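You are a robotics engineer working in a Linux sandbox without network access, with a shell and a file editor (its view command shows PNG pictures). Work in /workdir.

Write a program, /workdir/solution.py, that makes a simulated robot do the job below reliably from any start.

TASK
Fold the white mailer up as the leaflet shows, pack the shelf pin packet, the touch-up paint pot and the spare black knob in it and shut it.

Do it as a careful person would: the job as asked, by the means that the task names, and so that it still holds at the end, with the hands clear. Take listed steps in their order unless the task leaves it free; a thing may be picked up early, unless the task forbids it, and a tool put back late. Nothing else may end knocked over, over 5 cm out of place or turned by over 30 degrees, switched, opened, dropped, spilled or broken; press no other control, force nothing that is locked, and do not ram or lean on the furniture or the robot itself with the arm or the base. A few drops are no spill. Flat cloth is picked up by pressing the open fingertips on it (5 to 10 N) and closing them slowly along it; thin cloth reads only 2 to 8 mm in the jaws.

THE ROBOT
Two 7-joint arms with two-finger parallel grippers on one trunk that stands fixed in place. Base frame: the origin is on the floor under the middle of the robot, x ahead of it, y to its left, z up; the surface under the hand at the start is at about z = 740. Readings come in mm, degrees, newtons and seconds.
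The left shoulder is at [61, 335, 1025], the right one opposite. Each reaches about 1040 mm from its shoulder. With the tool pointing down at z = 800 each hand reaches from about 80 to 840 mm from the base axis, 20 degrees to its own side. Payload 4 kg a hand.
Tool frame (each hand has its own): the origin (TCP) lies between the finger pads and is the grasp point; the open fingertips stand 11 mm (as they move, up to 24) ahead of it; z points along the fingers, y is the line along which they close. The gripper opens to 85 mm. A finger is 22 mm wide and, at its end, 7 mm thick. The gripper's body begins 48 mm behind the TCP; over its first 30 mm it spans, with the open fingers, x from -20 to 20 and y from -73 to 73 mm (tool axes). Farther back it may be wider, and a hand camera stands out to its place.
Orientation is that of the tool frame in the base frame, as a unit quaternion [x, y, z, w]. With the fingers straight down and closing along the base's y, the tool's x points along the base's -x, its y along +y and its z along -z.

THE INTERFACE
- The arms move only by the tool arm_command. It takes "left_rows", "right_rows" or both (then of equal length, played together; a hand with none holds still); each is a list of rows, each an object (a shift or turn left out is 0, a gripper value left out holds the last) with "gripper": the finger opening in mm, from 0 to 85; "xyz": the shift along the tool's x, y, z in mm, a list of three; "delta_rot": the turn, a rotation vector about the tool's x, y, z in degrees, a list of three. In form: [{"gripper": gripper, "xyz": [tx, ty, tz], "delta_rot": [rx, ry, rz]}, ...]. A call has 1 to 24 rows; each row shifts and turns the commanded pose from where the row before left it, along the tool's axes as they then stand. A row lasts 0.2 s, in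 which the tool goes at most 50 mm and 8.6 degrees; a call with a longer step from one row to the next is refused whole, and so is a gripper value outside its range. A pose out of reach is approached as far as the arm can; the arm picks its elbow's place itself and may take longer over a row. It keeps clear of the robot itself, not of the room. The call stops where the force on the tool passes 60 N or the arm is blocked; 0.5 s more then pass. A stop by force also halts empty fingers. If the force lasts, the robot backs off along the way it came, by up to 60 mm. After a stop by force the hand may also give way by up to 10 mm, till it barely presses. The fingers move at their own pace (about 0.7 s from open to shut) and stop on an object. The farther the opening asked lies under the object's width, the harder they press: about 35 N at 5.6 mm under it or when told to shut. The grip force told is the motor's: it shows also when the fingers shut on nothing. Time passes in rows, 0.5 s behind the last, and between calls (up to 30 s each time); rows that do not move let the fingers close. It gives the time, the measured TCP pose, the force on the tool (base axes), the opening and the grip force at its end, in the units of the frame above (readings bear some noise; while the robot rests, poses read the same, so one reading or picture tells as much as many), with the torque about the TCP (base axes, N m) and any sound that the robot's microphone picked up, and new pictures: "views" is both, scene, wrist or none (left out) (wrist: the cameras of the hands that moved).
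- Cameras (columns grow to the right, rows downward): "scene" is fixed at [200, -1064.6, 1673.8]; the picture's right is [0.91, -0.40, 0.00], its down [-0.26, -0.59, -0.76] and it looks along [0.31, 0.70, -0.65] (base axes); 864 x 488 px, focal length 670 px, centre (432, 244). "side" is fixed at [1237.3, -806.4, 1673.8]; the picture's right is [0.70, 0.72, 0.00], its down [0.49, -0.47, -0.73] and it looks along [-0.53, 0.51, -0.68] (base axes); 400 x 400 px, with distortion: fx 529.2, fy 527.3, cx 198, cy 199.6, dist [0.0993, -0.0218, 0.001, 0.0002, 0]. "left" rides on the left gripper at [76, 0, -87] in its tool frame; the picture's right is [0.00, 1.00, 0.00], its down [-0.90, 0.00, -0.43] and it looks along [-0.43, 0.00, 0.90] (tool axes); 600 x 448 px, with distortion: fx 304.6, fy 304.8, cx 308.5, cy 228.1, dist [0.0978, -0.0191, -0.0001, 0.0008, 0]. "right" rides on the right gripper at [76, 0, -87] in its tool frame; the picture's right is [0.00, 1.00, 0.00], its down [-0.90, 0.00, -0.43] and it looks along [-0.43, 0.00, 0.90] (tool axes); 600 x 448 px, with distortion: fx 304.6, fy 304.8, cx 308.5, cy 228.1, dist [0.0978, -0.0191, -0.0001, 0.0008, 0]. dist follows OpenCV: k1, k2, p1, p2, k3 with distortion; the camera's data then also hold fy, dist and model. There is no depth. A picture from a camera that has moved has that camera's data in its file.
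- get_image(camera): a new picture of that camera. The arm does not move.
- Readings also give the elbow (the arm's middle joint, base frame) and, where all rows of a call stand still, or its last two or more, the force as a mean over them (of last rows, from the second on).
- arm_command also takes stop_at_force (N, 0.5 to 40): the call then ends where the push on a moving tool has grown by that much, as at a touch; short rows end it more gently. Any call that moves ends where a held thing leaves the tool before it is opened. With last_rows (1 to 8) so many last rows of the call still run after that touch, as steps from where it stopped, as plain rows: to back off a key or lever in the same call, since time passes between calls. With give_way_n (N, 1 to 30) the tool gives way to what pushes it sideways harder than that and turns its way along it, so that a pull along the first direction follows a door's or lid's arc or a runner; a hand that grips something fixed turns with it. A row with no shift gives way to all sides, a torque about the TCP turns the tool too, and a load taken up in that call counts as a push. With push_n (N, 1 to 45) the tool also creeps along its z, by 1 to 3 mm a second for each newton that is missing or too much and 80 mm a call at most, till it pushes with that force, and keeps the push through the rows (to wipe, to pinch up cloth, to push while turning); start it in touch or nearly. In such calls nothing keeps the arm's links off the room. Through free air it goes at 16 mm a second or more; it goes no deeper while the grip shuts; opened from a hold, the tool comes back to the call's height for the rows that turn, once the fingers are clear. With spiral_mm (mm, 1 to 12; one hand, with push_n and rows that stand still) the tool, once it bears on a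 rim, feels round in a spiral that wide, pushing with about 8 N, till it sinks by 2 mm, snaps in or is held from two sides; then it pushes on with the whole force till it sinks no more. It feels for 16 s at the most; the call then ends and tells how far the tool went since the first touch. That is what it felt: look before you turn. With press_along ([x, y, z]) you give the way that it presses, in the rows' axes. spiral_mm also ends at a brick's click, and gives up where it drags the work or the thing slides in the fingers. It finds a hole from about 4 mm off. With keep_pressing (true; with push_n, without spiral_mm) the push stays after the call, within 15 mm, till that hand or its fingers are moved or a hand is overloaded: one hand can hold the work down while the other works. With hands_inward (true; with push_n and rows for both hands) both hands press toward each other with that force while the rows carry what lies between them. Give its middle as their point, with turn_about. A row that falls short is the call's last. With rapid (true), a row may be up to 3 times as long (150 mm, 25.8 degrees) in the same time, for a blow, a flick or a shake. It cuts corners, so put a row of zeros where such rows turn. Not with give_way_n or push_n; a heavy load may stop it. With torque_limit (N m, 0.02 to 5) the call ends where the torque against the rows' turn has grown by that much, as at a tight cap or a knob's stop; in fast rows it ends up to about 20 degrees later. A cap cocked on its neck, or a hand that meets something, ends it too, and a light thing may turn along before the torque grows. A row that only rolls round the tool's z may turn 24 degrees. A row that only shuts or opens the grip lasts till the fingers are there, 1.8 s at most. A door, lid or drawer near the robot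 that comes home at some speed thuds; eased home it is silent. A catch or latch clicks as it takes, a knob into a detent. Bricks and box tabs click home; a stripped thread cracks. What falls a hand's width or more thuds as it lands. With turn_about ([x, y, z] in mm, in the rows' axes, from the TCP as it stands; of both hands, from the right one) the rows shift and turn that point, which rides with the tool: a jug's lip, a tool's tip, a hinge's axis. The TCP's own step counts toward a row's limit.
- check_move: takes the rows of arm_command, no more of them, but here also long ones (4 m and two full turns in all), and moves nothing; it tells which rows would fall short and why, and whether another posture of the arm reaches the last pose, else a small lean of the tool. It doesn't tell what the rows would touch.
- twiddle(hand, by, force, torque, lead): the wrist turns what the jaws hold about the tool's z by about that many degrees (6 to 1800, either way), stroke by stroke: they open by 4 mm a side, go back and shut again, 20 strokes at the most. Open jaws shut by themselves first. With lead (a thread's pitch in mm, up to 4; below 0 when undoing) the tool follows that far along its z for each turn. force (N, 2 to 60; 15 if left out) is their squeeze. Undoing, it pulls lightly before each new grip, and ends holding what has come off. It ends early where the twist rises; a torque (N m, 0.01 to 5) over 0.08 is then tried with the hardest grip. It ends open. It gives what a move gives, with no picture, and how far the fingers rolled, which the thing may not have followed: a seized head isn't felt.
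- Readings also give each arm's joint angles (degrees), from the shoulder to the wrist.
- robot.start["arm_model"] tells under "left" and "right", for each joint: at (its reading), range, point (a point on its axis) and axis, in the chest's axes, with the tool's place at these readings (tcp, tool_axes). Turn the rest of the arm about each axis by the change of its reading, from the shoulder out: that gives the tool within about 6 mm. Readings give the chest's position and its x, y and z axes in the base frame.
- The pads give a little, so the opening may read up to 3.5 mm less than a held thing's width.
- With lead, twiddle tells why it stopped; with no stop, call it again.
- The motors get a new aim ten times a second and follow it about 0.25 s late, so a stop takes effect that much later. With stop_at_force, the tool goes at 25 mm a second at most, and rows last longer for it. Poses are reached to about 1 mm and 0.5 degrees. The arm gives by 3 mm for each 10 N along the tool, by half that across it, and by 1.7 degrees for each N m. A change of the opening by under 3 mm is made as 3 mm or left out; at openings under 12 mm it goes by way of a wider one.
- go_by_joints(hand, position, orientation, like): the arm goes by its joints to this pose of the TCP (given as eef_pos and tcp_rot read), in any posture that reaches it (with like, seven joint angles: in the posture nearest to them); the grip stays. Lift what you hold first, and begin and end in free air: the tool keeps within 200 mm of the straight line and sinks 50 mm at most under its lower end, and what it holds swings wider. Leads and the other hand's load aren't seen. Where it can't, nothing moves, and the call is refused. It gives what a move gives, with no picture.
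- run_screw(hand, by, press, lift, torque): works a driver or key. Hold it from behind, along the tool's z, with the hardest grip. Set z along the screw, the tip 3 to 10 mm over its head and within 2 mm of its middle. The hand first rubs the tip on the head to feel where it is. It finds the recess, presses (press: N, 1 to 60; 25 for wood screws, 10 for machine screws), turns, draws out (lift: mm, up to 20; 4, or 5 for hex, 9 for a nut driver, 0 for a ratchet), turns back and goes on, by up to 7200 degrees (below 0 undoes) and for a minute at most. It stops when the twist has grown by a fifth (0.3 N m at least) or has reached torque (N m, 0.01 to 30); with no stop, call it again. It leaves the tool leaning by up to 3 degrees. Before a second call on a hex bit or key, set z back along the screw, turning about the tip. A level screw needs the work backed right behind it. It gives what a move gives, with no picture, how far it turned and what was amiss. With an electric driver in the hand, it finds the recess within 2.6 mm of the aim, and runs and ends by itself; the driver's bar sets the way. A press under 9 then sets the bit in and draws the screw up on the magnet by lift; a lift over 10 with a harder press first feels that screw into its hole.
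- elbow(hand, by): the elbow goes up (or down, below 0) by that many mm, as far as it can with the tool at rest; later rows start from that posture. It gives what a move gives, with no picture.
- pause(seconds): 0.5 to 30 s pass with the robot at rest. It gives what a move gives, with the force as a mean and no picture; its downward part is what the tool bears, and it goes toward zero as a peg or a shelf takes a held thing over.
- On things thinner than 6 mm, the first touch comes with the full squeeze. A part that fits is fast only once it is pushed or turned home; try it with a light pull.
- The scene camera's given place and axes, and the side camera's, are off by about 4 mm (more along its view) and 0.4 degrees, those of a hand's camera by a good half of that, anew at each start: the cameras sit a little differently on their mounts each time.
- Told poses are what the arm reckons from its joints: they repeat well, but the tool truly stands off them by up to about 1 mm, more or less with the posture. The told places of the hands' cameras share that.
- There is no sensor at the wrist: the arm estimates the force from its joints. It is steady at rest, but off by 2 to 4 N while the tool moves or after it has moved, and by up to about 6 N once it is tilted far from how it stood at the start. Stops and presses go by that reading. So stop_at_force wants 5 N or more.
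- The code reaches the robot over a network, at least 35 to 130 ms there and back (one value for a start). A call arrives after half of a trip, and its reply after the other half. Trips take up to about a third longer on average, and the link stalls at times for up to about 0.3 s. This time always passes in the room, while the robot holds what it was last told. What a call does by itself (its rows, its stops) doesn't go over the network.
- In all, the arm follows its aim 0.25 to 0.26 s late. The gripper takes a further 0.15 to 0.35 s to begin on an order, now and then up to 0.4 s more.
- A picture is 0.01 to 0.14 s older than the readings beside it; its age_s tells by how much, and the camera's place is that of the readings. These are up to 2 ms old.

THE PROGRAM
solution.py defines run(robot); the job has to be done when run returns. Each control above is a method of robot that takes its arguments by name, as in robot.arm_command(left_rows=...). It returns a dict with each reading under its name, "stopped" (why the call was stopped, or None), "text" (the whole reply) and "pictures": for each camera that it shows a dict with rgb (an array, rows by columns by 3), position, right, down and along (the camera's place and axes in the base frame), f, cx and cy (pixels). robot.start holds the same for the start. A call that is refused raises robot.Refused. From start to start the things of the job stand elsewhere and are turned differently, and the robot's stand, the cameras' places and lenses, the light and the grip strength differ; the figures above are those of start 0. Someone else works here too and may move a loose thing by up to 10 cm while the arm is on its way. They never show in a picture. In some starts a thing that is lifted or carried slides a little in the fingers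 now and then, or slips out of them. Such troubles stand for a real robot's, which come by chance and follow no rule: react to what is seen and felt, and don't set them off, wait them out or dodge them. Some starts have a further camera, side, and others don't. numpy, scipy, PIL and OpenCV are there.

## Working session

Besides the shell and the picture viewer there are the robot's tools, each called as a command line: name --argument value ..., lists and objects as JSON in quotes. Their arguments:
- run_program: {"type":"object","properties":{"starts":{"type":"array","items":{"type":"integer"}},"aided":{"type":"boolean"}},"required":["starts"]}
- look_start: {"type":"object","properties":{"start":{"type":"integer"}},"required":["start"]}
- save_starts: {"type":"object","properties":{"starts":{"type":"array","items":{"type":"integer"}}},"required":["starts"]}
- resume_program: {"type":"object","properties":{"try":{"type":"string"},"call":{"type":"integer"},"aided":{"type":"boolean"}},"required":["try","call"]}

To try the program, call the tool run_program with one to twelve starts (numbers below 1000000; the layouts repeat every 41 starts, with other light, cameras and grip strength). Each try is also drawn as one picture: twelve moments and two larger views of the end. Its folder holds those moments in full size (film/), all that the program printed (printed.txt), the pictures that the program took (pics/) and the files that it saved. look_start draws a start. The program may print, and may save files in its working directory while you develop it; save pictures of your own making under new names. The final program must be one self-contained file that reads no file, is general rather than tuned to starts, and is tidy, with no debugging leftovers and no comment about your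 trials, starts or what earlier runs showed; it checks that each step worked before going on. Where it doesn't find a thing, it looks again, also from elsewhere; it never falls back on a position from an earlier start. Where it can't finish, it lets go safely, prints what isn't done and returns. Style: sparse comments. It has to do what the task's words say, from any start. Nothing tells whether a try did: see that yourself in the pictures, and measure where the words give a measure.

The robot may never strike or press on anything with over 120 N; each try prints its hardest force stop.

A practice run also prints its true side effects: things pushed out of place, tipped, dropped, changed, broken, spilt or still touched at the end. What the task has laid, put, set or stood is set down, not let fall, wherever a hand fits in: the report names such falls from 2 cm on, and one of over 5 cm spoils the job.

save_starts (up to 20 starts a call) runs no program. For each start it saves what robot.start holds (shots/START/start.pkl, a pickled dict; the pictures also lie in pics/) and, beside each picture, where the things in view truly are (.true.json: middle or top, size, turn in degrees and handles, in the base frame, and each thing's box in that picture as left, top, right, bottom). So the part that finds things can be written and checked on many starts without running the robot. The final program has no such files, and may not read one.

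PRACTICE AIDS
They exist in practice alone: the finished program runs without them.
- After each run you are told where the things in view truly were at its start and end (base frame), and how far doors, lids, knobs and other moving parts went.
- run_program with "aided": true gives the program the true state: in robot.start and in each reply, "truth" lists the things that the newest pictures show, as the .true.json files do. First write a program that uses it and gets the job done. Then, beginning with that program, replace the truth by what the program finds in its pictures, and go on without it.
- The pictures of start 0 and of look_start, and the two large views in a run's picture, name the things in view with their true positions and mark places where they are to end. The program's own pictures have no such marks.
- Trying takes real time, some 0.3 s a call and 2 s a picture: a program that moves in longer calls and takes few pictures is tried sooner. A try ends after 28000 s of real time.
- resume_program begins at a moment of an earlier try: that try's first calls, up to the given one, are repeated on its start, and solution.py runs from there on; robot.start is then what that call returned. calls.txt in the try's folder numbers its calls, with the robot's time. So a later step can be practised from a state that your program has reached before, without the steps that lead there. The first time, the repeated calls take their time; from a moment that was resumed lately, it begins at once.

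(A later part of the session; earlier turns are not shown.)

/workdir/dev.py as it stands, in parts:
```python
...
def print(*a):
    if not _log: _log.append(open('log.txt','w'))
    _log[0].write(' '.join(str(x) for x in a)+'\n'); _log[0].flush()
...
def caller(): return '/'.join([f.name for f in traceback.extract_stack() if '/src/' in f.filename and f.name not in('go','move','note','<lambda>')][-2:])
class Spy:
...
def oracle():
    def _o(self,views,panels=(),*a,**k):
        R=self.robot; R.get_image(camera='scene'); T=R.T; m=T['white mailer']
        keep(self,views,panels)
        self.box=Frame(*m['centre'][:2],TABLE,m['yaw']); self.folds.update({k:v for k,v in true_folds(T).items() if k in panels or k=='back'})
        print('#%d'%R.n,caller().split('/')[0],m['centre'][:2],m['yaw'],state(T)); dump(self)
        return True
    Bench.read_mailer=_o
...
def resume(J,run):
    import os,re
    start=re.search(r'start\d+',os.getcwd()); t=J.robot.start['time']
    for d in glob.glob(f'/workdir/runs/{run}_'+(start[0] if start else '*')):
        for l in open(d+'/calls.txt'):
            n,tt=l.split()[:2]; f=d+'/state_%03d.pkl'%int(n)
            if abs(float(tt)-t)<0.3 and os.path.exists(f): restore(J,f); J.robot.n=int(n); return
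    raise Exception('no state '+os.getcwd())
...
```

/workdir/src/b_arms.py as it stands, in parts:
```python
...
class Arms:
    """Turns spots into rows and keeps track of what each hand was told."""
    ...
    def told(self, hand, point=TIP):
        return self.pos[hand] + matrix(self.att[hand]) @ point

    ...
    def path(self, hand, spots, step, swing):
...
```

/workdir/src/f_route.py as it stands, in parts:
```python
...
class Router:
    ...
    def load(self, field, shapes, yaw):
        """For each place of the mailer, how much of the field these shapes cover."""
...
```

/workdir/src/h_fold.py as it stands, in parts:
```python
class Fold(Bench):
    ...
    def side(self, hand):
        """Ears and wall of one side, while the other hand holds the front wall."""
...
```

run_program --starts '[7,3,12]' --aided true

```text
start 7: the program ran to its end; ended at 411 s after 161 calls; force stops 0; side effects: spares box front is still touched; picture: runs/073_start7/film.png
truly, at the start (base frame, mm): white mailer middle [517.0, -157.0, 741.0], turned -66.0 degrees; shelf pin packet middle [599.0, 99.0, 750.0], turned -136.0 degrees; white mailer inside top [521.0, -156.0, 743.0], turned -66.0 degrees; touch-up paint pot middle [482.0, 98.0, 755.0], turned -117.0 degrees; spare black knob middle [714.0, 56.0, 752.0], turned -31.0 degrees; white mailer right wall top middle [578.0, -295.0, 741.0], turned to 0.0 degrees (shut 90.0, open 0.0); white mailer right inner wall middle [591.0, -325.0, 741.0], turned to 0.0 degrees (shut 90.0, open 0.0); white mailer right outer wall middle [565.0, -265.0, 741.0], turned to -0.0 degrees (shut 90.0, open 0.0); white mailer right front ear middle [484.0, -292.0, 741.0], turned to -0.0 degrees (shut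 90.0, open 0.0); white mailer right back ear middle [639.0, -224.0, 741.0], turned to 0.0 degrees (shut 90.0, open 0.0); white mailer front wall middle [439.0, -192.0, 741.0], turned to 0.0 degrees (shut 90.0, open 0.0); white mailer left inner wall middle [444.0, 10.0, 741.0], turned to 0.0 degrees (shut 90.0, open 0.0); white mailer left back ear middle [551.0, -23.0, 741.0], turned to 0.0 degrees (shut 90.0, open 0.0); white mailer left wall top middle [457.0, -19.0, 741.0], turned to 0.0 degrees (shut 90.0, open 0.0); white mailer back wall middle [596.0, -123.0, 741.0], turned to -0.0 degrees (shut 90.0, open 0.0); white mailer left lid wing middle [635.0, 2.0, 741.0], turned to 0.0 degrees (shut 90.0, open 0.0)
truly, at the end (base frame, mm): white mailer middle [492.0, -264.0, 742.0], turned 90.0 degrees; shelf pin packet middle [599.0, 99.0, 750.0], turned -136.0 degrees; white mailer inside top [488.0, -264.0, 744.0], turned 90.0 degrees; touch-up paint pot middle [482.0, 98.0, 755.0], turned -117.0 degrees; spare black knob middle [714.0, 56.0, 752.0], turned -31.0 degrees; white mailer left front ear middle [523.0, -349.0, 770.0], turned to 89.5 degrees (shut 90.0, open 0.0); white mailer front wall middle [548.0, -264.0, 771.0], turned to 90.0 degrees (shut 90.0, open 0.0); white mailer left wall top middle [492.0, -349.0, 801.0], turned to 91.5 degrees (shut 90.0, open 0.0); white mailer left inner wall middle [492.0, -345.0, 772.0], turned to 87.8 degrees (shut 90.0, open 0.0); white mailer left outer wall middle [492.0, -352.0, 772.0], turned to 89.5 degrees (shut 90.0, open 0.0); white mailer left back ear middle [459.0, -349.0, 771.0], turned to 89.5 degrees (shut 90.0, open 0.0); white mailer back wall middle [435.0, -264.0, 772.0], turned to 88.2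 degrees (shut 90.0, open 0.0); white mailer left lid wing middle [434.0, -362.0, 857.0], turned to -2.8 degrees (shut 90.0, open 0.0); white mailer lid middle [435.0, -264.0, 857.0], turned to 2.9 degrees (shut 90.0, open 0.0); white mailer right front ear middle [558.0, -156.0, 770.0], turned to -21.6 degrees (shut 90.0, open 0.0); white mailer right outer wall middle [492.0, -146.0, 743.0], turned to 0.8 degrees (shut 90.0, open 0.0)
truly, parts that move: white mailer right wall top turns from 90 (shut) to 0 (open) degrees: 0 at the start, -0.4 to 1.8 on the way, 1.2 at the end; white mailer right inner wall turns from 90 (shut) to 0 (open) degrees: 0 at the start, 0 to 1.5 on the way, 1.5 at the end; white mailer right outer wall turns from 90 (shut) to 0 (open) degrees: -0 at the start, -0.2 to 4.3 on the way, 0.8 at the end; white mailer right front ear turns from 90 (shut) to 0 (open) degrees: -0 at the start, -42.9 to 0.2 on the way, -21.6 at the end; white mailer right back ear turns from 90 (shut) to 0 (open) degrees: 0 at the start, -65 to 0.3 on the way, -35.3 at the end; white mailer front wall turns from 90 (shut) to 0 (open) degrees: 0 at the start, 0 to 150.4 on the way, 90 at the end; white mailer left inner wall turns from 90 (shut) to 0 (open) degrees: 0 at the start, 0 to 109.3 on the way, 87.8 at the end; white mailer left back ear turns from 90 (shut) to 0 (open) degrees: 0 at the start, -65 to 157.1 on the way, 89.5 at the end

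start 3: the program ran to its end; ended at 687 s after 270 calls; force stops 0; side effects: none; picture: runs/073_start3/film.png
truly, at the start (base frame, mm): white mailer middle [547.0, -239.0, 742.0], turned -148.0 degrees; shelf pin packet middle [611.0, 51.0, 750.0], turned 30.0 degrees; white mailer inside top [549.0, -243.0, 743.0], turned -148.0 degrees; touch-up paint pot middle [421.0, 49.0, 755.0], turned -105.0 degrees; spare black knob middle [428.0, -17.0, 752.0], turned -32.0 degrees; white mailer right back ear middle [498.0, -369.0, 742.0], turned to -0.0 degrees (shut 90.0, open 0.0); white mailer right lid wing middle [553.0, -437.0, 743.0], turned to 0.2 degrees (shut 90.0, open 0.0); white mailer right wall top middle [418.0, -318.0, 742.0], turned to 0.0 degrees (shut 90.0, open 0.0); white mailer right outer wall middle [446.0, -301.0, 742.0], turned to -0.0 degrees (shut 90.0, open 0.0); white mailer right inner wall middle [391.0, -335.0, 742.0], turned to 0.0 degrees (shut 90.0, open 0.0); white mailer back wall middle [592.0, -313.0, 742.0], turned to 0.4 degrees (shut 90.0, open 0.0); white mailer lid middle [636.0, -385.0, 743.0], turned to 0.4 degrees (shut 90.0, open 0.0); white mailer right front ear middle [409.0, -225.0, 742.0], turned to -0.0 degrees (shut 90.0, open 0.0); white mailer tuck flap middle [678.0, -453.0, 744.0], turned to 0.0 degrees (shut 90.0, open 0.0); white mailer front wall middle [502.0, -166.0, 742.0], turned to 0.0 degrees (shut 90.0, open 0.0); white mailer left lid wing middle [721.0, -334.0, 743.0], turned to -0.0 degrees (shut 90.0, open 0.0)
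truly, at the end (base frame, mm): white mailer middle [460.0, -193.0, 741.0], turned -180.0 degrees; shelf pin packet middle [611.0, 51.0, 750.0], turned 30.0 degrees; white mailer inside top [460.0, -197.0, 743.0], turned -180.0 degrees; touch-up paint pot middle [421.0, 49.0, 755.0], turned -105.0 degrees; spare black knob middle [428.0, -17.0, 752.0], turned -32.0 degrees; green cloth middle [525.0, -649.0, 741.0], its own corners [[365.0, -839.0, 741.0], [670.0, -838.0, 741.0], [675.0, -472.0, 741.0], [372.0, -474.0, 741.0]], 100% lying open; white mailer tuck flap middle [460.0, -249.0, 936.0], turned to -0.2 degrees (shut 90.0, open 0.0); white mailer front wall middle [460.0, -136.0, 771.0], turned to 90.0 degrees (shut 90.0, open 0.0); white mailer right lid wing middle [385.0, -228.0, 856.0], turned to 94.7 degrees (shut 90.0, open 0.0); white mailer right wall top middle [375.0, -193.0, 800.0], turned to 92.9 degrees (shut 90.0, open 0.0); white mailer right front ear middle [375.0, -161.0, 770.0], turned to 89.5 degrees (shut 90.0, open 0.0); white mailer left lid wing middle [535.0, -228.0, 856.0], turned to 95.4 degrees (shut 90.0, open 0.0); white mailer lid middle [460.0, -249.0, 855.0], turned to 0.5 degrees (shut 90.0, open 0.0); white mailer left wall top middle [545.0, -193.0, 800.0], turned to 93.7 degrees (shut 90.0, open 0.0); white mailer left front ear middle [545.0, -161.0, 770.0], turned to 89.5 degrees (shut 90.0, open 0.0); white mailer right inner wall middle [378.0, -193.0, 771.0], turned to 86.4 degrees (shut 90.0, open 0.0)
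truly, parts that move: white mailer right back ear turns from 90 (shut) to 0 (open) degrees: -0 at the start, -29 to 161.8 on the way, 89.5 at the end; white mailer right lid wing turns from 90 (shut) to 0 (open) degrees: 0.2 at the start, -15.6 to 161.7 on the way, 94.7 at the end; white mailer right wall top turns from 90 (shut) to 0 (open) degrees: 0 at the start, -0.8 to 99.1 on the way, 92.9 at the end; white mailer right outer wall turns from 90 (shut) to 0 (open) degrees: -0 at the start, -0.4 to 90.6 on the way, 89.5 at the end; white mailer right inner wall turns from 90 (shut) to 0 (open) degrees: 0 at the start, -0.1 to 99.7 on the way, 86.4 at the end; white mailer back wall turns from 90 (shut) to 0 (open) degrees: 0.4 at the start, -0.1 to 148.4 on the way, 89.8 at the end; white mailer lid turns from 90 (shut) to 0 (open) degrees: 0.4 at the start, -4.4 to 13.1 on the way, 0.5 at the end; white mailer right front ear turns from 90 (shut) to 0 (open) degrees: -0 at the start, -42.9 to 160.1 on the way, 89.5 at the end

start 12: the program ran to its end; ended at 142 s after 57 calls; force stops 1, the hardest at 60 N; side effects: spares box is still touched; spares box front is still touched; picture: runs/073_start12/film.png
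truly, at the start (base frame, mm): white mailer middle [473.0, -111.0, 741.0], turned -79.0 degrees; shelf pin packet middle [476.0, 164.0, 750.0], turned 8.0 degrees; white mailer inside top [477.0, -110.0, 743.0], turned -79.0 degrees; touch-up paint pot middle [380.0, 191.0, 755.0], turned -66.0 degrees; spare black knob middle [709.0, 188.0, 752.0], turned -57.0 degrees; white mailer right outer wall middle [495.0, -227.0, 741.0], turned to -0.0 degrees (shut 90.0, open 0.0); white mailer right wall top middle [501.0, -259.0, 741.0], turned to 0.0 degrees (shut 90.0, open 0.0); white mailer right inner wall middle [507.0, -291.0, 741.0], turned to 0.0 degrees (shut 90.0, open 0.0); white mailer right back ear middle [576.0, -203.0, 741.0], turned to 0.0 degrees (shut 90.0, open 0.0); white mailer right front ear middle [410.0, -234.0, 741.0], turned to -0.0 degrees (shut 90.0, open 0.0); white mailer back wall middle [558.0, -95.0, 741.0], turned to -0.0 degrees (shut 90.0, open 0.0); white mailer front wall middle [389.0, -127.0, 741.0], turned to 0.0 degrees (shut 90.0, open 0.0); white mailer left inner wall middle [439.0, 69.0, 741.0], turned to 0.0 degrees (shut 90.0, open 0.0); white mailer right lid wing middle [659.0, -176.0, 741.0], turned to 0.0 degrees (shut 90.0, open 0.0); white mailer left wall top middle [445.0, 37.0, 741.0], turned to 0.0 degrees (shut 90.0, open 0.0); white mailer left back ear middle [536.0, 13.0, 741.0], turned to 0.0 degrees (shut 90.0, open 0.0)
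truly, at the end (base frame, mm): white mailer middle [498.0, -51.0, 742.0], turned -178.0 degrees; shelf pin packet middle [476.0, 164.0, 750.0], turned 8.0 degrees; white mailer inside top [498.0, -55.0, 743.0], turned -178.0 degrees; touch-up paint pot middle [380.0, 191.0, 755.0], turned -66.0 degrees; spare black knob middle [709.0, 188.0, 752.0], turned -57.0 degrees; white mailer front wall middle [496.0, 17.0, 768.0], turned to 66.0 degrees (shut 90.0, open 0.0); white mailer back wall middle [501.0, -137.0, 741.0], turned to 0.0 degrees (shut 90.0, open 0.0); white mailer right outer wall middle [380.0, -54.0, 742.0], turned to 0.3 degrees (shut 90.0, open 0.0); white mailer right front ear middle [387.0, 14.0, 767.0], turned to 0.2 degrees (shut 90.0, open 0.0); white mailer right back ear middle [391.0, -139.0, 742.0], turned to 0.4 degrees (shut 90.0, open 0.0); white mailer right wall top middle [347.0, -55.0, 742.0], turned to 0.2 degrees (shut 90.0, open 0.0); white mailer left front ear middle [606.0, 20.0, 767.0], turned to 0.2 degrees (shut 90.0, open 0.0); white mailer left outer wall middle [616.0, -48.0, 742.0], turned to 0.0 degrees (shut 90.0, open 0.0); white mailer right inner wall middle [315.0, -56.0, 742.0], turned to -0.0 degrees (shut 90.0, open 0.0); white mailer left back ear middle [610.0, -132.0, 742.0], turned to 0.5 degrees (shut 90.0, open 0.0); white mailer lid middle [503.0, -221.0, 742.0], turned to 0.0 degrees (shut 90.0, open 0.0)
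truly, parts that move: white mailer right outer wall turns from 90 (shut) to 0 (open) degrees: -0 at the start, -0.3 to 1.7 on the way, 0.3 at the end; white mailer right wall top turns from 90 (shut) to 0 (open) degrees: 0 at the start, 0 to 0.3 on the way, 0.2 at the end; white mailer right inner wall turns from 90 (shut) to 0 (open) degrees: 0 at the start, 0 to 0 on the way, -0 at the end; white mailer right back ear turns from 90 (shut) to 0 (open) degrees: 0 at the start, -0.1 to 0.4 on the way, 0.4 at the end; white mailer right front ear turns from 90 (shut) to 0 (open) degrees: -0 at the start, -0 to 0.2 on the way, 0.2 at the end; white mailer back wall turns from 90 (shut) to 0 (open) degrees: -0 at the start, -0.1 to 13 on the way, 0 at the end; white mailer front wall turns from 90 (shut) to 0 (open) degrees: 0 at the start, 0 to 66.1 on the way, 66 at the end; white mailer left inner wall turns from 90 (shut) to 0 (open) degrees: 0 at the start, 0 to 0 on the way, -0 at the end
```

```bash
cd /workdir && ./LL | grep -v lay_out | cut -c1-160
```

```text
== 073_start12
#15 survey near 332 475,-110,-79 q0.99 | err [ 1.8  1.  -0.4] 
    {'shelf pin packet': array([476., 166.]), 'paint pot': array([380., 192.]), 'black knob': array([712., 192.])}
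   note #57 front_wall/push_wall ['stopped in row 8 (right hand): the force on the tool passed its limit at 60 N (the readings are from after the stop); the com
~~~~~~^^^^^^^^^^^^^^^^^^^^^^^^^^^^^^^^^^^^^^^^^^^^^^^^^^^^^^^^^^^^^^^^^^^^^^^^^^^^^^^^^^^^^^^^^^^^^^^
  File "/workdir/src/g_bench.py", line 17, in go
    return self.arms.move({hand: list(spots)}, **options)
           ~~~~~~~~~~~~~~^^^^^^^^^^^^^^^^^^^^^^^^^^^^^^^^
  File "/workdir/dev.py", line 39, in _m
    r=_move(self,ways,*a,**k)
  File "/workdir/src/b_arms.py", line 113, in move
    raise Failed(self.now['stopped'])
dev.Failed: stopped in row 8 (right hand): the force on the tool passed its limit at 60 N (the readings are from after the stop); the commanded pose is now the 

== 073_start3
#15 survey near 332 547,-241,-148 q0.97 | err [ 0.1 -1.6 -0.5] 
    {'shelf pin packet': array([611.,  50.]), 'paint pot': array([422.,  46.]), 'black knob': array([426., -18.])}
#57 stands [526.0, -146.0] -180.0 fw=89 Rfe=-22
#69 back_wall [520.0, -135.0] -180.0 
#95 stands [526.0, -110.0] -178.0 bw=88 Rbe=-14
#106 side [512.0, -217.0] 90.0 bw=82 Lfe=-22
#124 side [512.0, -217.0] 90.0 bw=75 Lbe=90 Lfe=93
   note #144 side/lock_wall ['heard: click, click']
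#158 is_locked [512.0, -215.0] 90.0 bw=88 Lfe=90 Liw=85 Low=90 Lwt=94
#168 side [422.0, -333.0] 90.0 
#186 side [422.0, -332.0] 90.0 Rbe=96 Rfe=94
   note #205 side/lock_wall ['heard: click, click', 'stopped in row 10 (left hand): left tool']
#221 is_locked [420.0, -332.0] 90.0 Rbe=90 Rfe=90 Riw=86 Row=90 Rwt=93
#240 stands [419.0, -332.0] 90.0 Rlidwing=95
#259 stands [418.0, -332.0] 90.0 Llidwing=95
   note #270 inspect/travel ['right REACH: row 3 (row 3: joint 1 at its end (1 is at the shoulder); short by 29.0 ']
aw - 180)) < 15
                                                 ~~~~~~~~~~~~^^^^^^^^^^^^^^^^^^^^^^^^^^^^^^^^^
  File "/workdir/src/g_bench.py", line 114, in inspect
    self.travel({OTHER[hand]: self.aside(OTHER[hand])})
    ~~~~~~~~~~~^^^^^^^^^^^^^^^^^^^^^^^^^^^^^^^^^^^^^^^^
  File "/workdir/src/g_bench.py", line 40, in travel
    self.arms.move(routes)
    ~~~~~~~~~~~~~~^^^^^^^^
  File "/workdir/dev.py", line 39, in _m
    r=_move(self,ways,*a,**k)
  File "/workdir/src/b_arms.py", line 125, in move
    raise Failed(f'out of reach of the {h} hand')
dev.Failed: out of reach of the right hand

== 073_start7
#15 survey near 380 516,-158,-66 q0.98 | err [-0.5 -1.  -0.4] 
    {'shelf pin packet': array([598.,  99.]), 'paint pot': array([481.,  96.]), 'black knob': array([716.,  57.])}
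#66 stands [542.0, -111.0] -180.0 fw=89 Rfe=-22
   lag #82 back_wall/push_wall right [ 0.  -5.9 14.9] 40 [ -23   53  -46  108    8   25 -104]
#92 stands [546.0, -103.0] -179.0 bw=97 fw=77 lid=4 Rbe=-36
#103 side [505.0, -162.0] 90.0 bw=91 fw=90 Lfe=-22
#121 side [505.0, -162.0] 90.0 bw=85 Lbe=93 Lfe=95
   note #145 side/lock_wall ['heard: click, click']
#154 is_locked [505.0, -162.0] 90.0 bw=88 Lbe=90 Lfe=90 Liw=88 Llidwing=-3 Low=90 Lwt=92
   note #161 look/travel ['left REACH: row 10 (row 10: joint 6, 7 at its end (1 is at the shoulder); short by 1']
^^^^^^^^^^^^^^^^^^^^^^^^^^^^^
  File "/workdir/src/g_bench.py", line 67, in look
    self.travel({hand: reachable(hand, Spot(eye, aim(bearing, bearing + 180, 20), CAMERA, SHUT))})
    ~~~~~~~~~~~^^^^^^^^^^^^^^^^^^^^^^^^^^^^^^^^^^^^^^^^^^^^^^^^^^^^^^^^^^^^^^^^^^^^^^^^^^^^^^^^^^^
  File "/workdir/src/g_bench.py", line 40, in travel
    self.arms.move(routes)
    ~~~~~~~~~~~~~~^^^^^^^^
  File "/workdir/dev.py", line 39, in _m
    r=_move(self,ways,*a,**k)
  File "/workdir/src/b_arms.py", line 125, in move
    raise Failed(f'out of reach of the {h} hand')
dev.Failed: out of reach of the left hand
```

```bash
cd /workdir && python - <<'E'
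import pickle,glob
s=pickle.load(open(glob.glob('shots/0/start.pkl')[0],'rb'))
for h in ('left','right'): print(h,[j['range'] for j in s['arm_model'][h]['joints']] if 'joints' in s['arm_model'][h] else s['arm_model'][h].keys())
E
cat kin.py | head -50
cat >> dev.py <<'E'
def joints(tol=0):
    m0=Arms.move
    def _t(self,ways,*a,**k):
        try: return m0(self,ways,*a,**k)
        finally:
            for h in ways: print('   J#%d'%self.robot.n,caller(),h,self.told(h).round(),self.att[h].round(),np.round(self.now[h+'_joint angles']).astype(int),np.round(self.now[h+'_elbow']).astype(int))
    Arms.move=_t
E
cat > solution.py <<'E'
import sys; sys.path.insert(0,'/workdir'); import dev
def run(robot):
    dev.oracle(); dev.joints(); R=dev.Spy(robot); J=dev.Job(R); dev.resume(J,'073')
    for h in dev.HANDS: dev.print(h,robot.start[h+'_joint angles'],robot.start[h+'_elbow'])
    try: J.side('left')
    except Exception as e: dev.print(e)
E
```

```text
left dict_keys(['at', 'range', 'point', 'axis', 'slides', 'tcp', 'tool_axes'])
right dict_keys(['at', 'range', 'point', 'axis', 'slides', 'tcp', 'tool_axes'])
import pickle,numpy as np
from scipy.spatial.transform import Rotation as Ro
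M=pickle.load(open('/workdir/shots/5/start.pkl','rb'))['arm_model']
def fk(h,q):
    m=M[h]; R=np.eye(3); t=np.zeros(3); P=[];Ax=[]
    for p,a,q0,qi in zip(m['point'],m['axis'],m['at'],q):
        p=np.array(p);a=np.array(a); P.append(R@p+t); Ax.append(R@a)
        r=Ro.from_rotvec(a*np.radians(qi-q0)).as_matrix(); t=t+R@(p-r@p); R=R@r
    c=np.array([0,0,1024.7])
    return R@m['tcp']+t+c,R@np.array(m['tool_axes']).T,np.array(P)+c,np.array(Ax)
def ik(h,q,p,R,like=None,n=200):
    q=np.array(q,float)
    for i in range(n):
        p0,R0,P,Ax=fk(h,q)
        e=np.r_[(p-p0)/300,Ro.from_matrix(R@R0.T).as_rotvec()]
        J=np.vstack([np.cross(Ax,p0-P).T/300,Ax.T])
        Ji=J.T@np.linalg.inv(J@J.T+1e-4*np.eye(6))
        d=Ji@e
        if like is not None: d+=0.1*(np.eye(7)-Ji@J)@(np.radians(like-q)*[1,1,1,1,1,1,0])
        q+=np.degrees(np.clip(d,-.2,.2))
    return q,np.linalg.norm(e)
if __name__=='__main__':
    from dev import matrix,aim
    np.set_printoptions(precision=0,suppress=True)
    for h,y in(('left',230),('right',-230),('right',-330)):
        q,e=ik(h,M[h]['at'],np.array([440,y,1080.]),matrix(aim(180)),like=np.array([-15,20,-45,85,15,80,140]))
        print(h,q,e,fk(h,q)[2][3])
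```

resume_program --try "073_start7" --call 154 --aided true

```text
start 7: the program ran to its end; ended at 411 s after 7 calls; force stops 0; side effects: spares box front is still touched; picture: runs/074_start7/film.png
truly, at the start (base frame, mm): white mailer middle [517.0, -157.0, 741.0], turned -66.0 degrees; shelf pin packet middle [599.0, 99.0, 750.0], turned -136.0 degrees; white mailer inside top [521.0, -156.0, 743.0], turned -66.0 degrees; touch-up paint pot middle [482.0, 98.0, 755.0], turned -117.0 degrees; spare black knob middle [714.0, 56.0, 752.0], turned -31.0 degrees; white mailer right wall top middle [578.0, -295.0, 741.0], turned to 0.0 degrees (shut 90.0, open 0.0); white mailer right inner wall middle [591.0, -325.0, 741.0], turned to 0.0 degrees (shut 90.0, open 0.0); white mailer right outer wall middle [565.0, -265.0, 741.0], turned to -0.0 degrees (shut 90.0, open 0.0); white mailer right front ear middle [484.0, -292.0, 741.0], turned to -0.0 degrees (shut 90.0, open 0.0); white mailer right back ear middle [639.0, -224.0, 741.0], turned to 0.0 degrees (shut 90.0, open 0.0); white mailer front wall middle [439.0, -192.0, 741.0], turned to 0.0 degrees (shut 90.0, open 0.0); white mailer left inner wall middle [444.0, 10.0, 741.0], turned to 0.0 degrees (shut 90.0, open 0.0); white mailer left back ear middle [551.0, -23.0, 741.0], turned to 0.0 degrees (shut 90.0, open 0.0); white mailer left wall top middle [457.0, -19.0, 741.0], turned to 0.0 degrees (shut 90.0, open 0.0); white mailer back wall middle [596.0, -123.0, 741.0], turned to -0.0 degrees (shut 90.0, open 0.0); white mailer left lid wing middle [635.0, 2.0, 741.0], turned to 0.0 degrees (shut 90.0, open 0.0)
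truly, at the end (base frame, mm): white mailer middle [492.0, -264.0, 742.0], turned 90.0 degrees; shelf pin packet middle [599.0, 99.0, 750.0], turned -136.0 degrees; white mailer inside top [488.0, -264.0, 744.0], turned 90.0 degrees; touch-up paint pot middle [482.0, 98.0, 755.0], turned -117.0 degrees; spare black knob middle [714.0, 56.0, 752.0], turned -31.0 degrees; white mailer left front ear middle [524.0, -349.0, 770.0], turned to 89.5 degrees (shut 90.0, open 0.0); white mailer front wall middle [549.0, -264.0, 771.0], turned to 90.0 degrees (shut 90.0, open 0.0); white mailer left wall top middle [492.0, -349.0, 801.0], turned to 91.5 degrees (shut 90.0, open 0.0); white mailer left inner wall middle [492.0, -345.0, 772.0], turned to 87.8 degrees (shut 90.0, open 0.0); white mailer left outer wall middle [492.0, -352.0, 772.0], turned to 89.5 degrees (shut 90.0, open 0.0); white mailer left back ear middle [460.0, -349.0, 771.0], turned to 89.5 degrees (shut 90.0, open 0.0); white mailer back wall middle [435.0, -263.0, 772.0], turned to 88.3 degrees (shut 90.0, open 0.0); white mailer left lid wing middle [434.0, -362.0, 857.0], turned to -2.8 degrees (shut 90.0, open 0.0); white mailer lid middle [435.0, -263.0, 856.0], turned to 2.8 degrees (shut 90.0, open 0.0); white mailer right front ear middle [559.0, -156.0, 770.0], turned to -21.6 degrees (shut 90.0, open 0.0); white mailer tuck flap middle [437.0, -263.0, 937.0], turned to 0.9 degrees (shut 90.0, open 0.0)
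truly, parts that move: white mailer right wall top turns from 90 (shut) to 0 (open) degrees: 0 at the start, -0.4 to 1.8 on the way, 1.2 at the end; white mailer right inner wall turns from 90 (shut) to 0 (open) degrees: 0 at the start, 0 to 1.5 on the way, 1.5 at the end; white mailer right outer wall turns from 90 (shut) to 0 (open) degrees: -0 at the start, -0.2 to 4.3 on the way, 0.9 at the end; white mailer right front ear turns from 90 (shut) to 0 (open) degrees: -0 at the start, -42.9 to 0.2 on the way, -21.6 at the end; white mailer right back ear turns from 90 (shut) to 0 (open) degrees: 0 at the start, -65 to 0.3 on the way, -35.3 at the end; white mailer front wall turns from 90 (shut) to 0 (open) degrees: 0 at the start, 0 to 150.4 on the way, 90 at the end; white mailer left inner wall turns from 90 (shut) to 0 (open) degrees: 0 at the start, 0 to 109.3 on the way, 87.8 at the end; white mailer left back ear turns from 90 (shut) to 0 (open) degrees: 0 at the start, -65 to 157.1 on the way, 89.5 at the end
```

```bash
cd /workdir && ./L | cut -c1-200 | head -24
```

```text
left [33.1, 10.2, 33.4, 97.8, 164.0, -74.2, -175.4] [129.1, 293.0, 1438.0]
right [-86.9, 21.9, -116.2, 119.1, 34.7, 56.8, -43.8] [53.9, -482.0, 1416.8]
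   J#155 side/travel left [ 430.  238. 1020.] [360. -10.   0.] [  33   10   34   98  164  -74 -175] [ 129  293 1438]
   J#156 take_front_wall/travel right [ 568. -279.  879.] [90. 35. -0.] [-50  81 -98  84  53  78  55] [ 319 -654 1097]
   J#157 side/take_front_wall right [ 568. -227.  805.] [90. 35. -0.] [-46  86 -92  90  60  69  50] [ 345 -638 1059]
   J#158 side/take_front_wall right [ 568. -204.  772.] [90. 35. -0.] [-44  88 -89  91  63  64  48] [ 357 -628 1044]
   J#159 take_front_wall/pinch right [ 562. -204.  772.] [90. 35. -0.] [-44  89 -90  93  64  64  47] [ 353 -631 1041]
   J#160 side/slide right [ 548. -306.  772.] [90. 35. -0.] [-55  90 -92  90  61  72  59] [ 293 -680 1031]
   note #161 look/travel ['left REACH: row 10 (row 10: joint 6, 7 at its end (1 is at the shoulder); short by 1']
   J#161 look/travel left [ 394.  -63. 1012.] [360.  -1. -17.] [  91   77  135   87  101 -118 -176] [  69  -81 1116]
out of reach of the left hand
```

```bash
cd /workdir; ls; wc -l src/*.py dev.py; cat src/a_geom.py src/b_arms.py
```

```text
L
LL
M
P
R
__pycache__
dev.py
g.py
geo.py
kin.py
lib.py
maps.py
mont.py
pics
pv.py
rect.py
runs
shots
solution.py
src
start0
tab.py
tab2.py
tmp
  105 src/a_geom.py
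  148 src/b_arms.py
   87 src/c_view.py
  166 src/d_mailer.py
  118 src/e_things.py
   64 src/f_route.py
  123 src/g_bench.py
  307 src/h_fold.py
  146 src/i_pack.py
   60 src/j_shut.py
   55 src/k_job.py
  134 dev.py
 1513 total
import math
import re
from functools import partial

import cv2
import numpy as np
from scipy import ndimage, optimize
from scipy.spatial.transform import Rotation

HANDS = ('left', 'right')
EX, EY, UP = np.eye(3)
TABLE = 740


class Failed(Exception):
    pass


def vec(*a):
    return np.array(a, float)


def sind(a):
    return np.sin(np.radians(a))


def cosd(a):
    return np.cos(np.radians(a))


def wrap(a):
    return (a + 180) % 360 - 180


def turn(axis, degrees):
    return Rotation.from_rotvec(np.radians(degrees) * np.asarray(axis, float)).as_matrix()


def heading(a):
    return vec(cosd(a), sind(a), 0)


def bearing_of(way):
    return math.degrees(math.atan2(way[1], way[0]))


def aim(camera, toward=0, lean=0):
    """Hand attitude: the bearing of its camera, and a lean of its body toward a bearing."""
    return vec(camera, -lean * sind(toward), lean * cosd(toward))


def matrix(att):
    upright = np.column_stack([heading(att[0]), heading(att[0] - 90), -UP])
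    return turn([att[1], att[2], 0], 1) @ upright


def attitude(R):
    axis = np.cross(UP, -R[:, 2])
    size = np.linalg.norm(axis)
    tilt = axis / max(size, 1e-9) * math.degrees(math.atan2(size, -R[2, 2]))
    x = turn(tilt, -1) @ R[:, 0]
    return vec(bearing_of(x), tilt[0], tilt[1])


def turned(att, *turns):
    R = matrix(att)
    for axis, degrees in turns:
        R = turn(axis, degrees) @ R
    return attitude(R)


TCP = vec(0, 0, 0)
TIP = vec(0, 0, 24)


class Spot:
    """A point of the hand (tool frame) at a place, with an attitude and an opening."""

    def __init__(self, at, att, point=TIP, grip=None):
        self.at, self.att = np.asarray(at, float), np.asarray(att, float)
        self.point, self.grip = np.asarray(point, float), grip

    def moved(self, by, grip=None):
        return Spot(self.at + by, self.att, self.point, self.grip if grip is None else grip)

    def place_of(self, point):
        return self.at + (point - self.point) @ matrix(self.att).T


class Frame:
    """An upright frame on the table."""

    def __init__(self, x, y, z, yaw):
        self.origin, self.yaw = vec(x, y, z), yaw
        self.axes = turn(UP, yaw)

    def out(self, p):
        return np.asarray(p, float) @ self.axes.T + self.origin

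    def into(self, p):
        return (np.asarray(p, float) - self.origin) @ self.axes

    def spot(self, at, att, point=TIP, grip=None):
        tilt = self.axes[:2, :2] @ att[1:]
        return Spot(self.out(at), vec(att[0] + self.yaw, *tilt), point, grip)


SIDE = {'left': 1, 'right': -1}
OTHER = {'left': 'right', 'right': 'left'}
SHOULDER = {hand: vec(61, 335 * side, 1025) for hand, side in SIDE.items()}
REACH = 700
SHUT = 4


def sole(att):
    """How far the lowest corner of the shut fingertips lies under their middle."""
    R = matrix(att)
    return 11 * abs(R[2, 0]) + 9.5 * abs(R[2, 1])


def fingertip(opening):
    """How far the fingertips stand ahead of the TCP."""
    return math.sqrt(57.5 ** 2 - (opening / 2 - 5.7) ** 2) - 33


def stretch(hand, spot):
    """From the shoulder to the wrist."""
    return spot.at + matrix(spot.att) @ (vec(0, 0, -310) - spot.point) - SHOULDER[hand]


def reachable(hand, spot):
    """A spot in free air, drawn toward the shoulder as far as the arm needs."""
    arm = stretch(hand, spot)
    excess = 1 - math.sqrt(max(REACH ** 2 - arm[2] ** 2, 0)) / max(np.hypot(*arm[:2]), 1)
    return spot.moved(-max(excess, 0) * vec(*arm[:2], 0))


def unwound(hand, att):
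    """The same attitude with its roll inside the range of that wrist."""
    least = 135 * SIDE[hand]
    return vec((att[0] - least) % 360 + least, att[1], att[2])


class Arms:
    """Turns spots into rows and keeps track of what each hand was told."""

    def __init__(self, robot):
        self.robot, self.now, self.clicks = robot, robot.start, 0
        self.pos, self.att = {}, {}
        for hand in HANDS:
            self.adopt(hand)

    def measured(self, hand):
        return np.array(self.now[hand + '_eef_pos']), Rotation.from_quat(self.now[hand + '_tcp_rot']).as_matrix()

    def adopt(self, hand):
        self.pos[hand], R = self.measured(hand)
        self.att[hand] = unwound(hand, attitude(R))

    def told(self, hand, point=TIP):
        return self.pos[hand] + matrix(self.att[hand]) @ point

    def where(self, hand, point=TIP):
        p, R = self.measured(hand)
        return p + R @ point

    def force(self, hand):
        return np.array(self.now[hand + '_force'])

    def width(self, hand):
        return self.now[hand + '_gripper_width']

    def shifted(self, hand, by, grip=None):
        return Spot(self.pos[hand] + by, self.att[hand], TCP, grip)

    def path(self, hand, spots, step, swing):
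        p, att, poses = self.pos[hand], self.att[hand], []
        for s in spots:
            a0, a1, p0 = att, unwound(hand, s.att), p + matrix(att) @ s.point
            angle = abs(a1[0] - a0[0]) + np.linalg.norm(a1[1:] - a0[1:])
            way = np.linalg.norm(s.at - p0) + np.radians(angle) * np.linalg.norm(s.point)
            n = max(1, math.ceil(way / step - 1e-6), math.ceil(angle / swing - 1e-6))
            for t in np.arange(1, n + 1) / n:
                att = a0 + t * (a1 - a0)
                p = p0 + t * (s.at - p0) - matrix(att) @ s.point
                poses.append((p, att, s.grip))
        return poses

    def rows(self, hand, poses):
        p, R, rows = self.pos[hand], matrix(self.att[hand]), []
        for q, att, grip in poses:
            Q = matrix(att)
            rows.append({'xyz': (R.T @ (q - p)).tolist(),
                         'delta_rot': np.degrees(Rotation.from_matrix(R.T @ Q).as_rotvec()).tolist()})
            if grip is not None:
                rows[-1]['gripper'] = float(grip)
            p, R = q, Q
        return rows

    def move(self, ways, step=40, swing=8, carrying=False, **options):
        """ways: spots by hand. Returns True where a touch that was asked for ended the move."""
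        paths = {h: self.path(h, spots, step, swing) for h, spots in ways.items()}
        for _ in range(30):
            if not any(paths.values()):
                return False
            n = min(24, max(map(len, paths.values())))
            parts = {h: (p + p[-1:] * n)[:n] for h, p in paths.items() if p}
            before = {h: (self.pos[h], self.att[h], None) for h in HANDS}
            self.note(self.robot.arm_command(**{h + '_rows': self.rows(h, p) for h, p in parts.items()}, **options))
            text = self.now['text']
            if self.now['stopped']:
                for h in HANDS:
                    self.adopt(h)
                row = re.search(r'stopped in row (\d+).*left the tool', text)
                if not row and 'stop_at_force' in options:
                    return True
                if not row or carrying:
                    raise Failed(self.now['stopped'])
                # Card that was only being pushed counted as held: go on, with the other hand's press restored.
                for h in HANDS:
                    rest = paths[h][min(int(row[1]), len(paths[h])) - 1:] if paths.get(h) else [before[h]]
                    paths[h] = self.rejoin(h, rest)
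                continue
            for h, part in parts.items():
                self.pos[h], self.att[h] = part[-1][:2]
                paths[h] = paths[h][n:]
                if f'{h} hand out of reach' in text:
                    self.adopt(h)
                    if np.linalg.norm(self.pos[h] - part[-1][0]) > 15:
                        raise Failed(f'out of reach of the {h} hand')
                    paths[h] = paths[h] and self.rejoin(h, paths[h])
        raise Failed('a move did not end')

    def rejoin(self, hand, poses):
        p, att, grip = poses[0]
        return self.path(hand, [Spot(p, att, TCP, grip)], 6, 4) + poses[1:]

    def note(self, reply):
        self.now = reply
        self.clicks += sum(sounds.count('click') for sounds in re.findall(r'heard: (.*)', reply['text']))

    def wait(self, seconds):
        self.note(self.robot.pause(seconds=seconds))

    def press(self, hand, force):
        self.note(self.robot.arm_command(**{hand + '_rows': [{'xyz': [0, 0, 0]}] * 8}, push_n=force))
        self.back_off(hand)

    def back_off(self, *hands):
        """After a press by force the aim lies at an unknown depth, so the hands rise and are read anew."""
        self.move({hand: [self.shifted(hand, 36 * UP)] for hand in hands}, step=6)
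        for hand in hands:
            self.adopt(hand)
```

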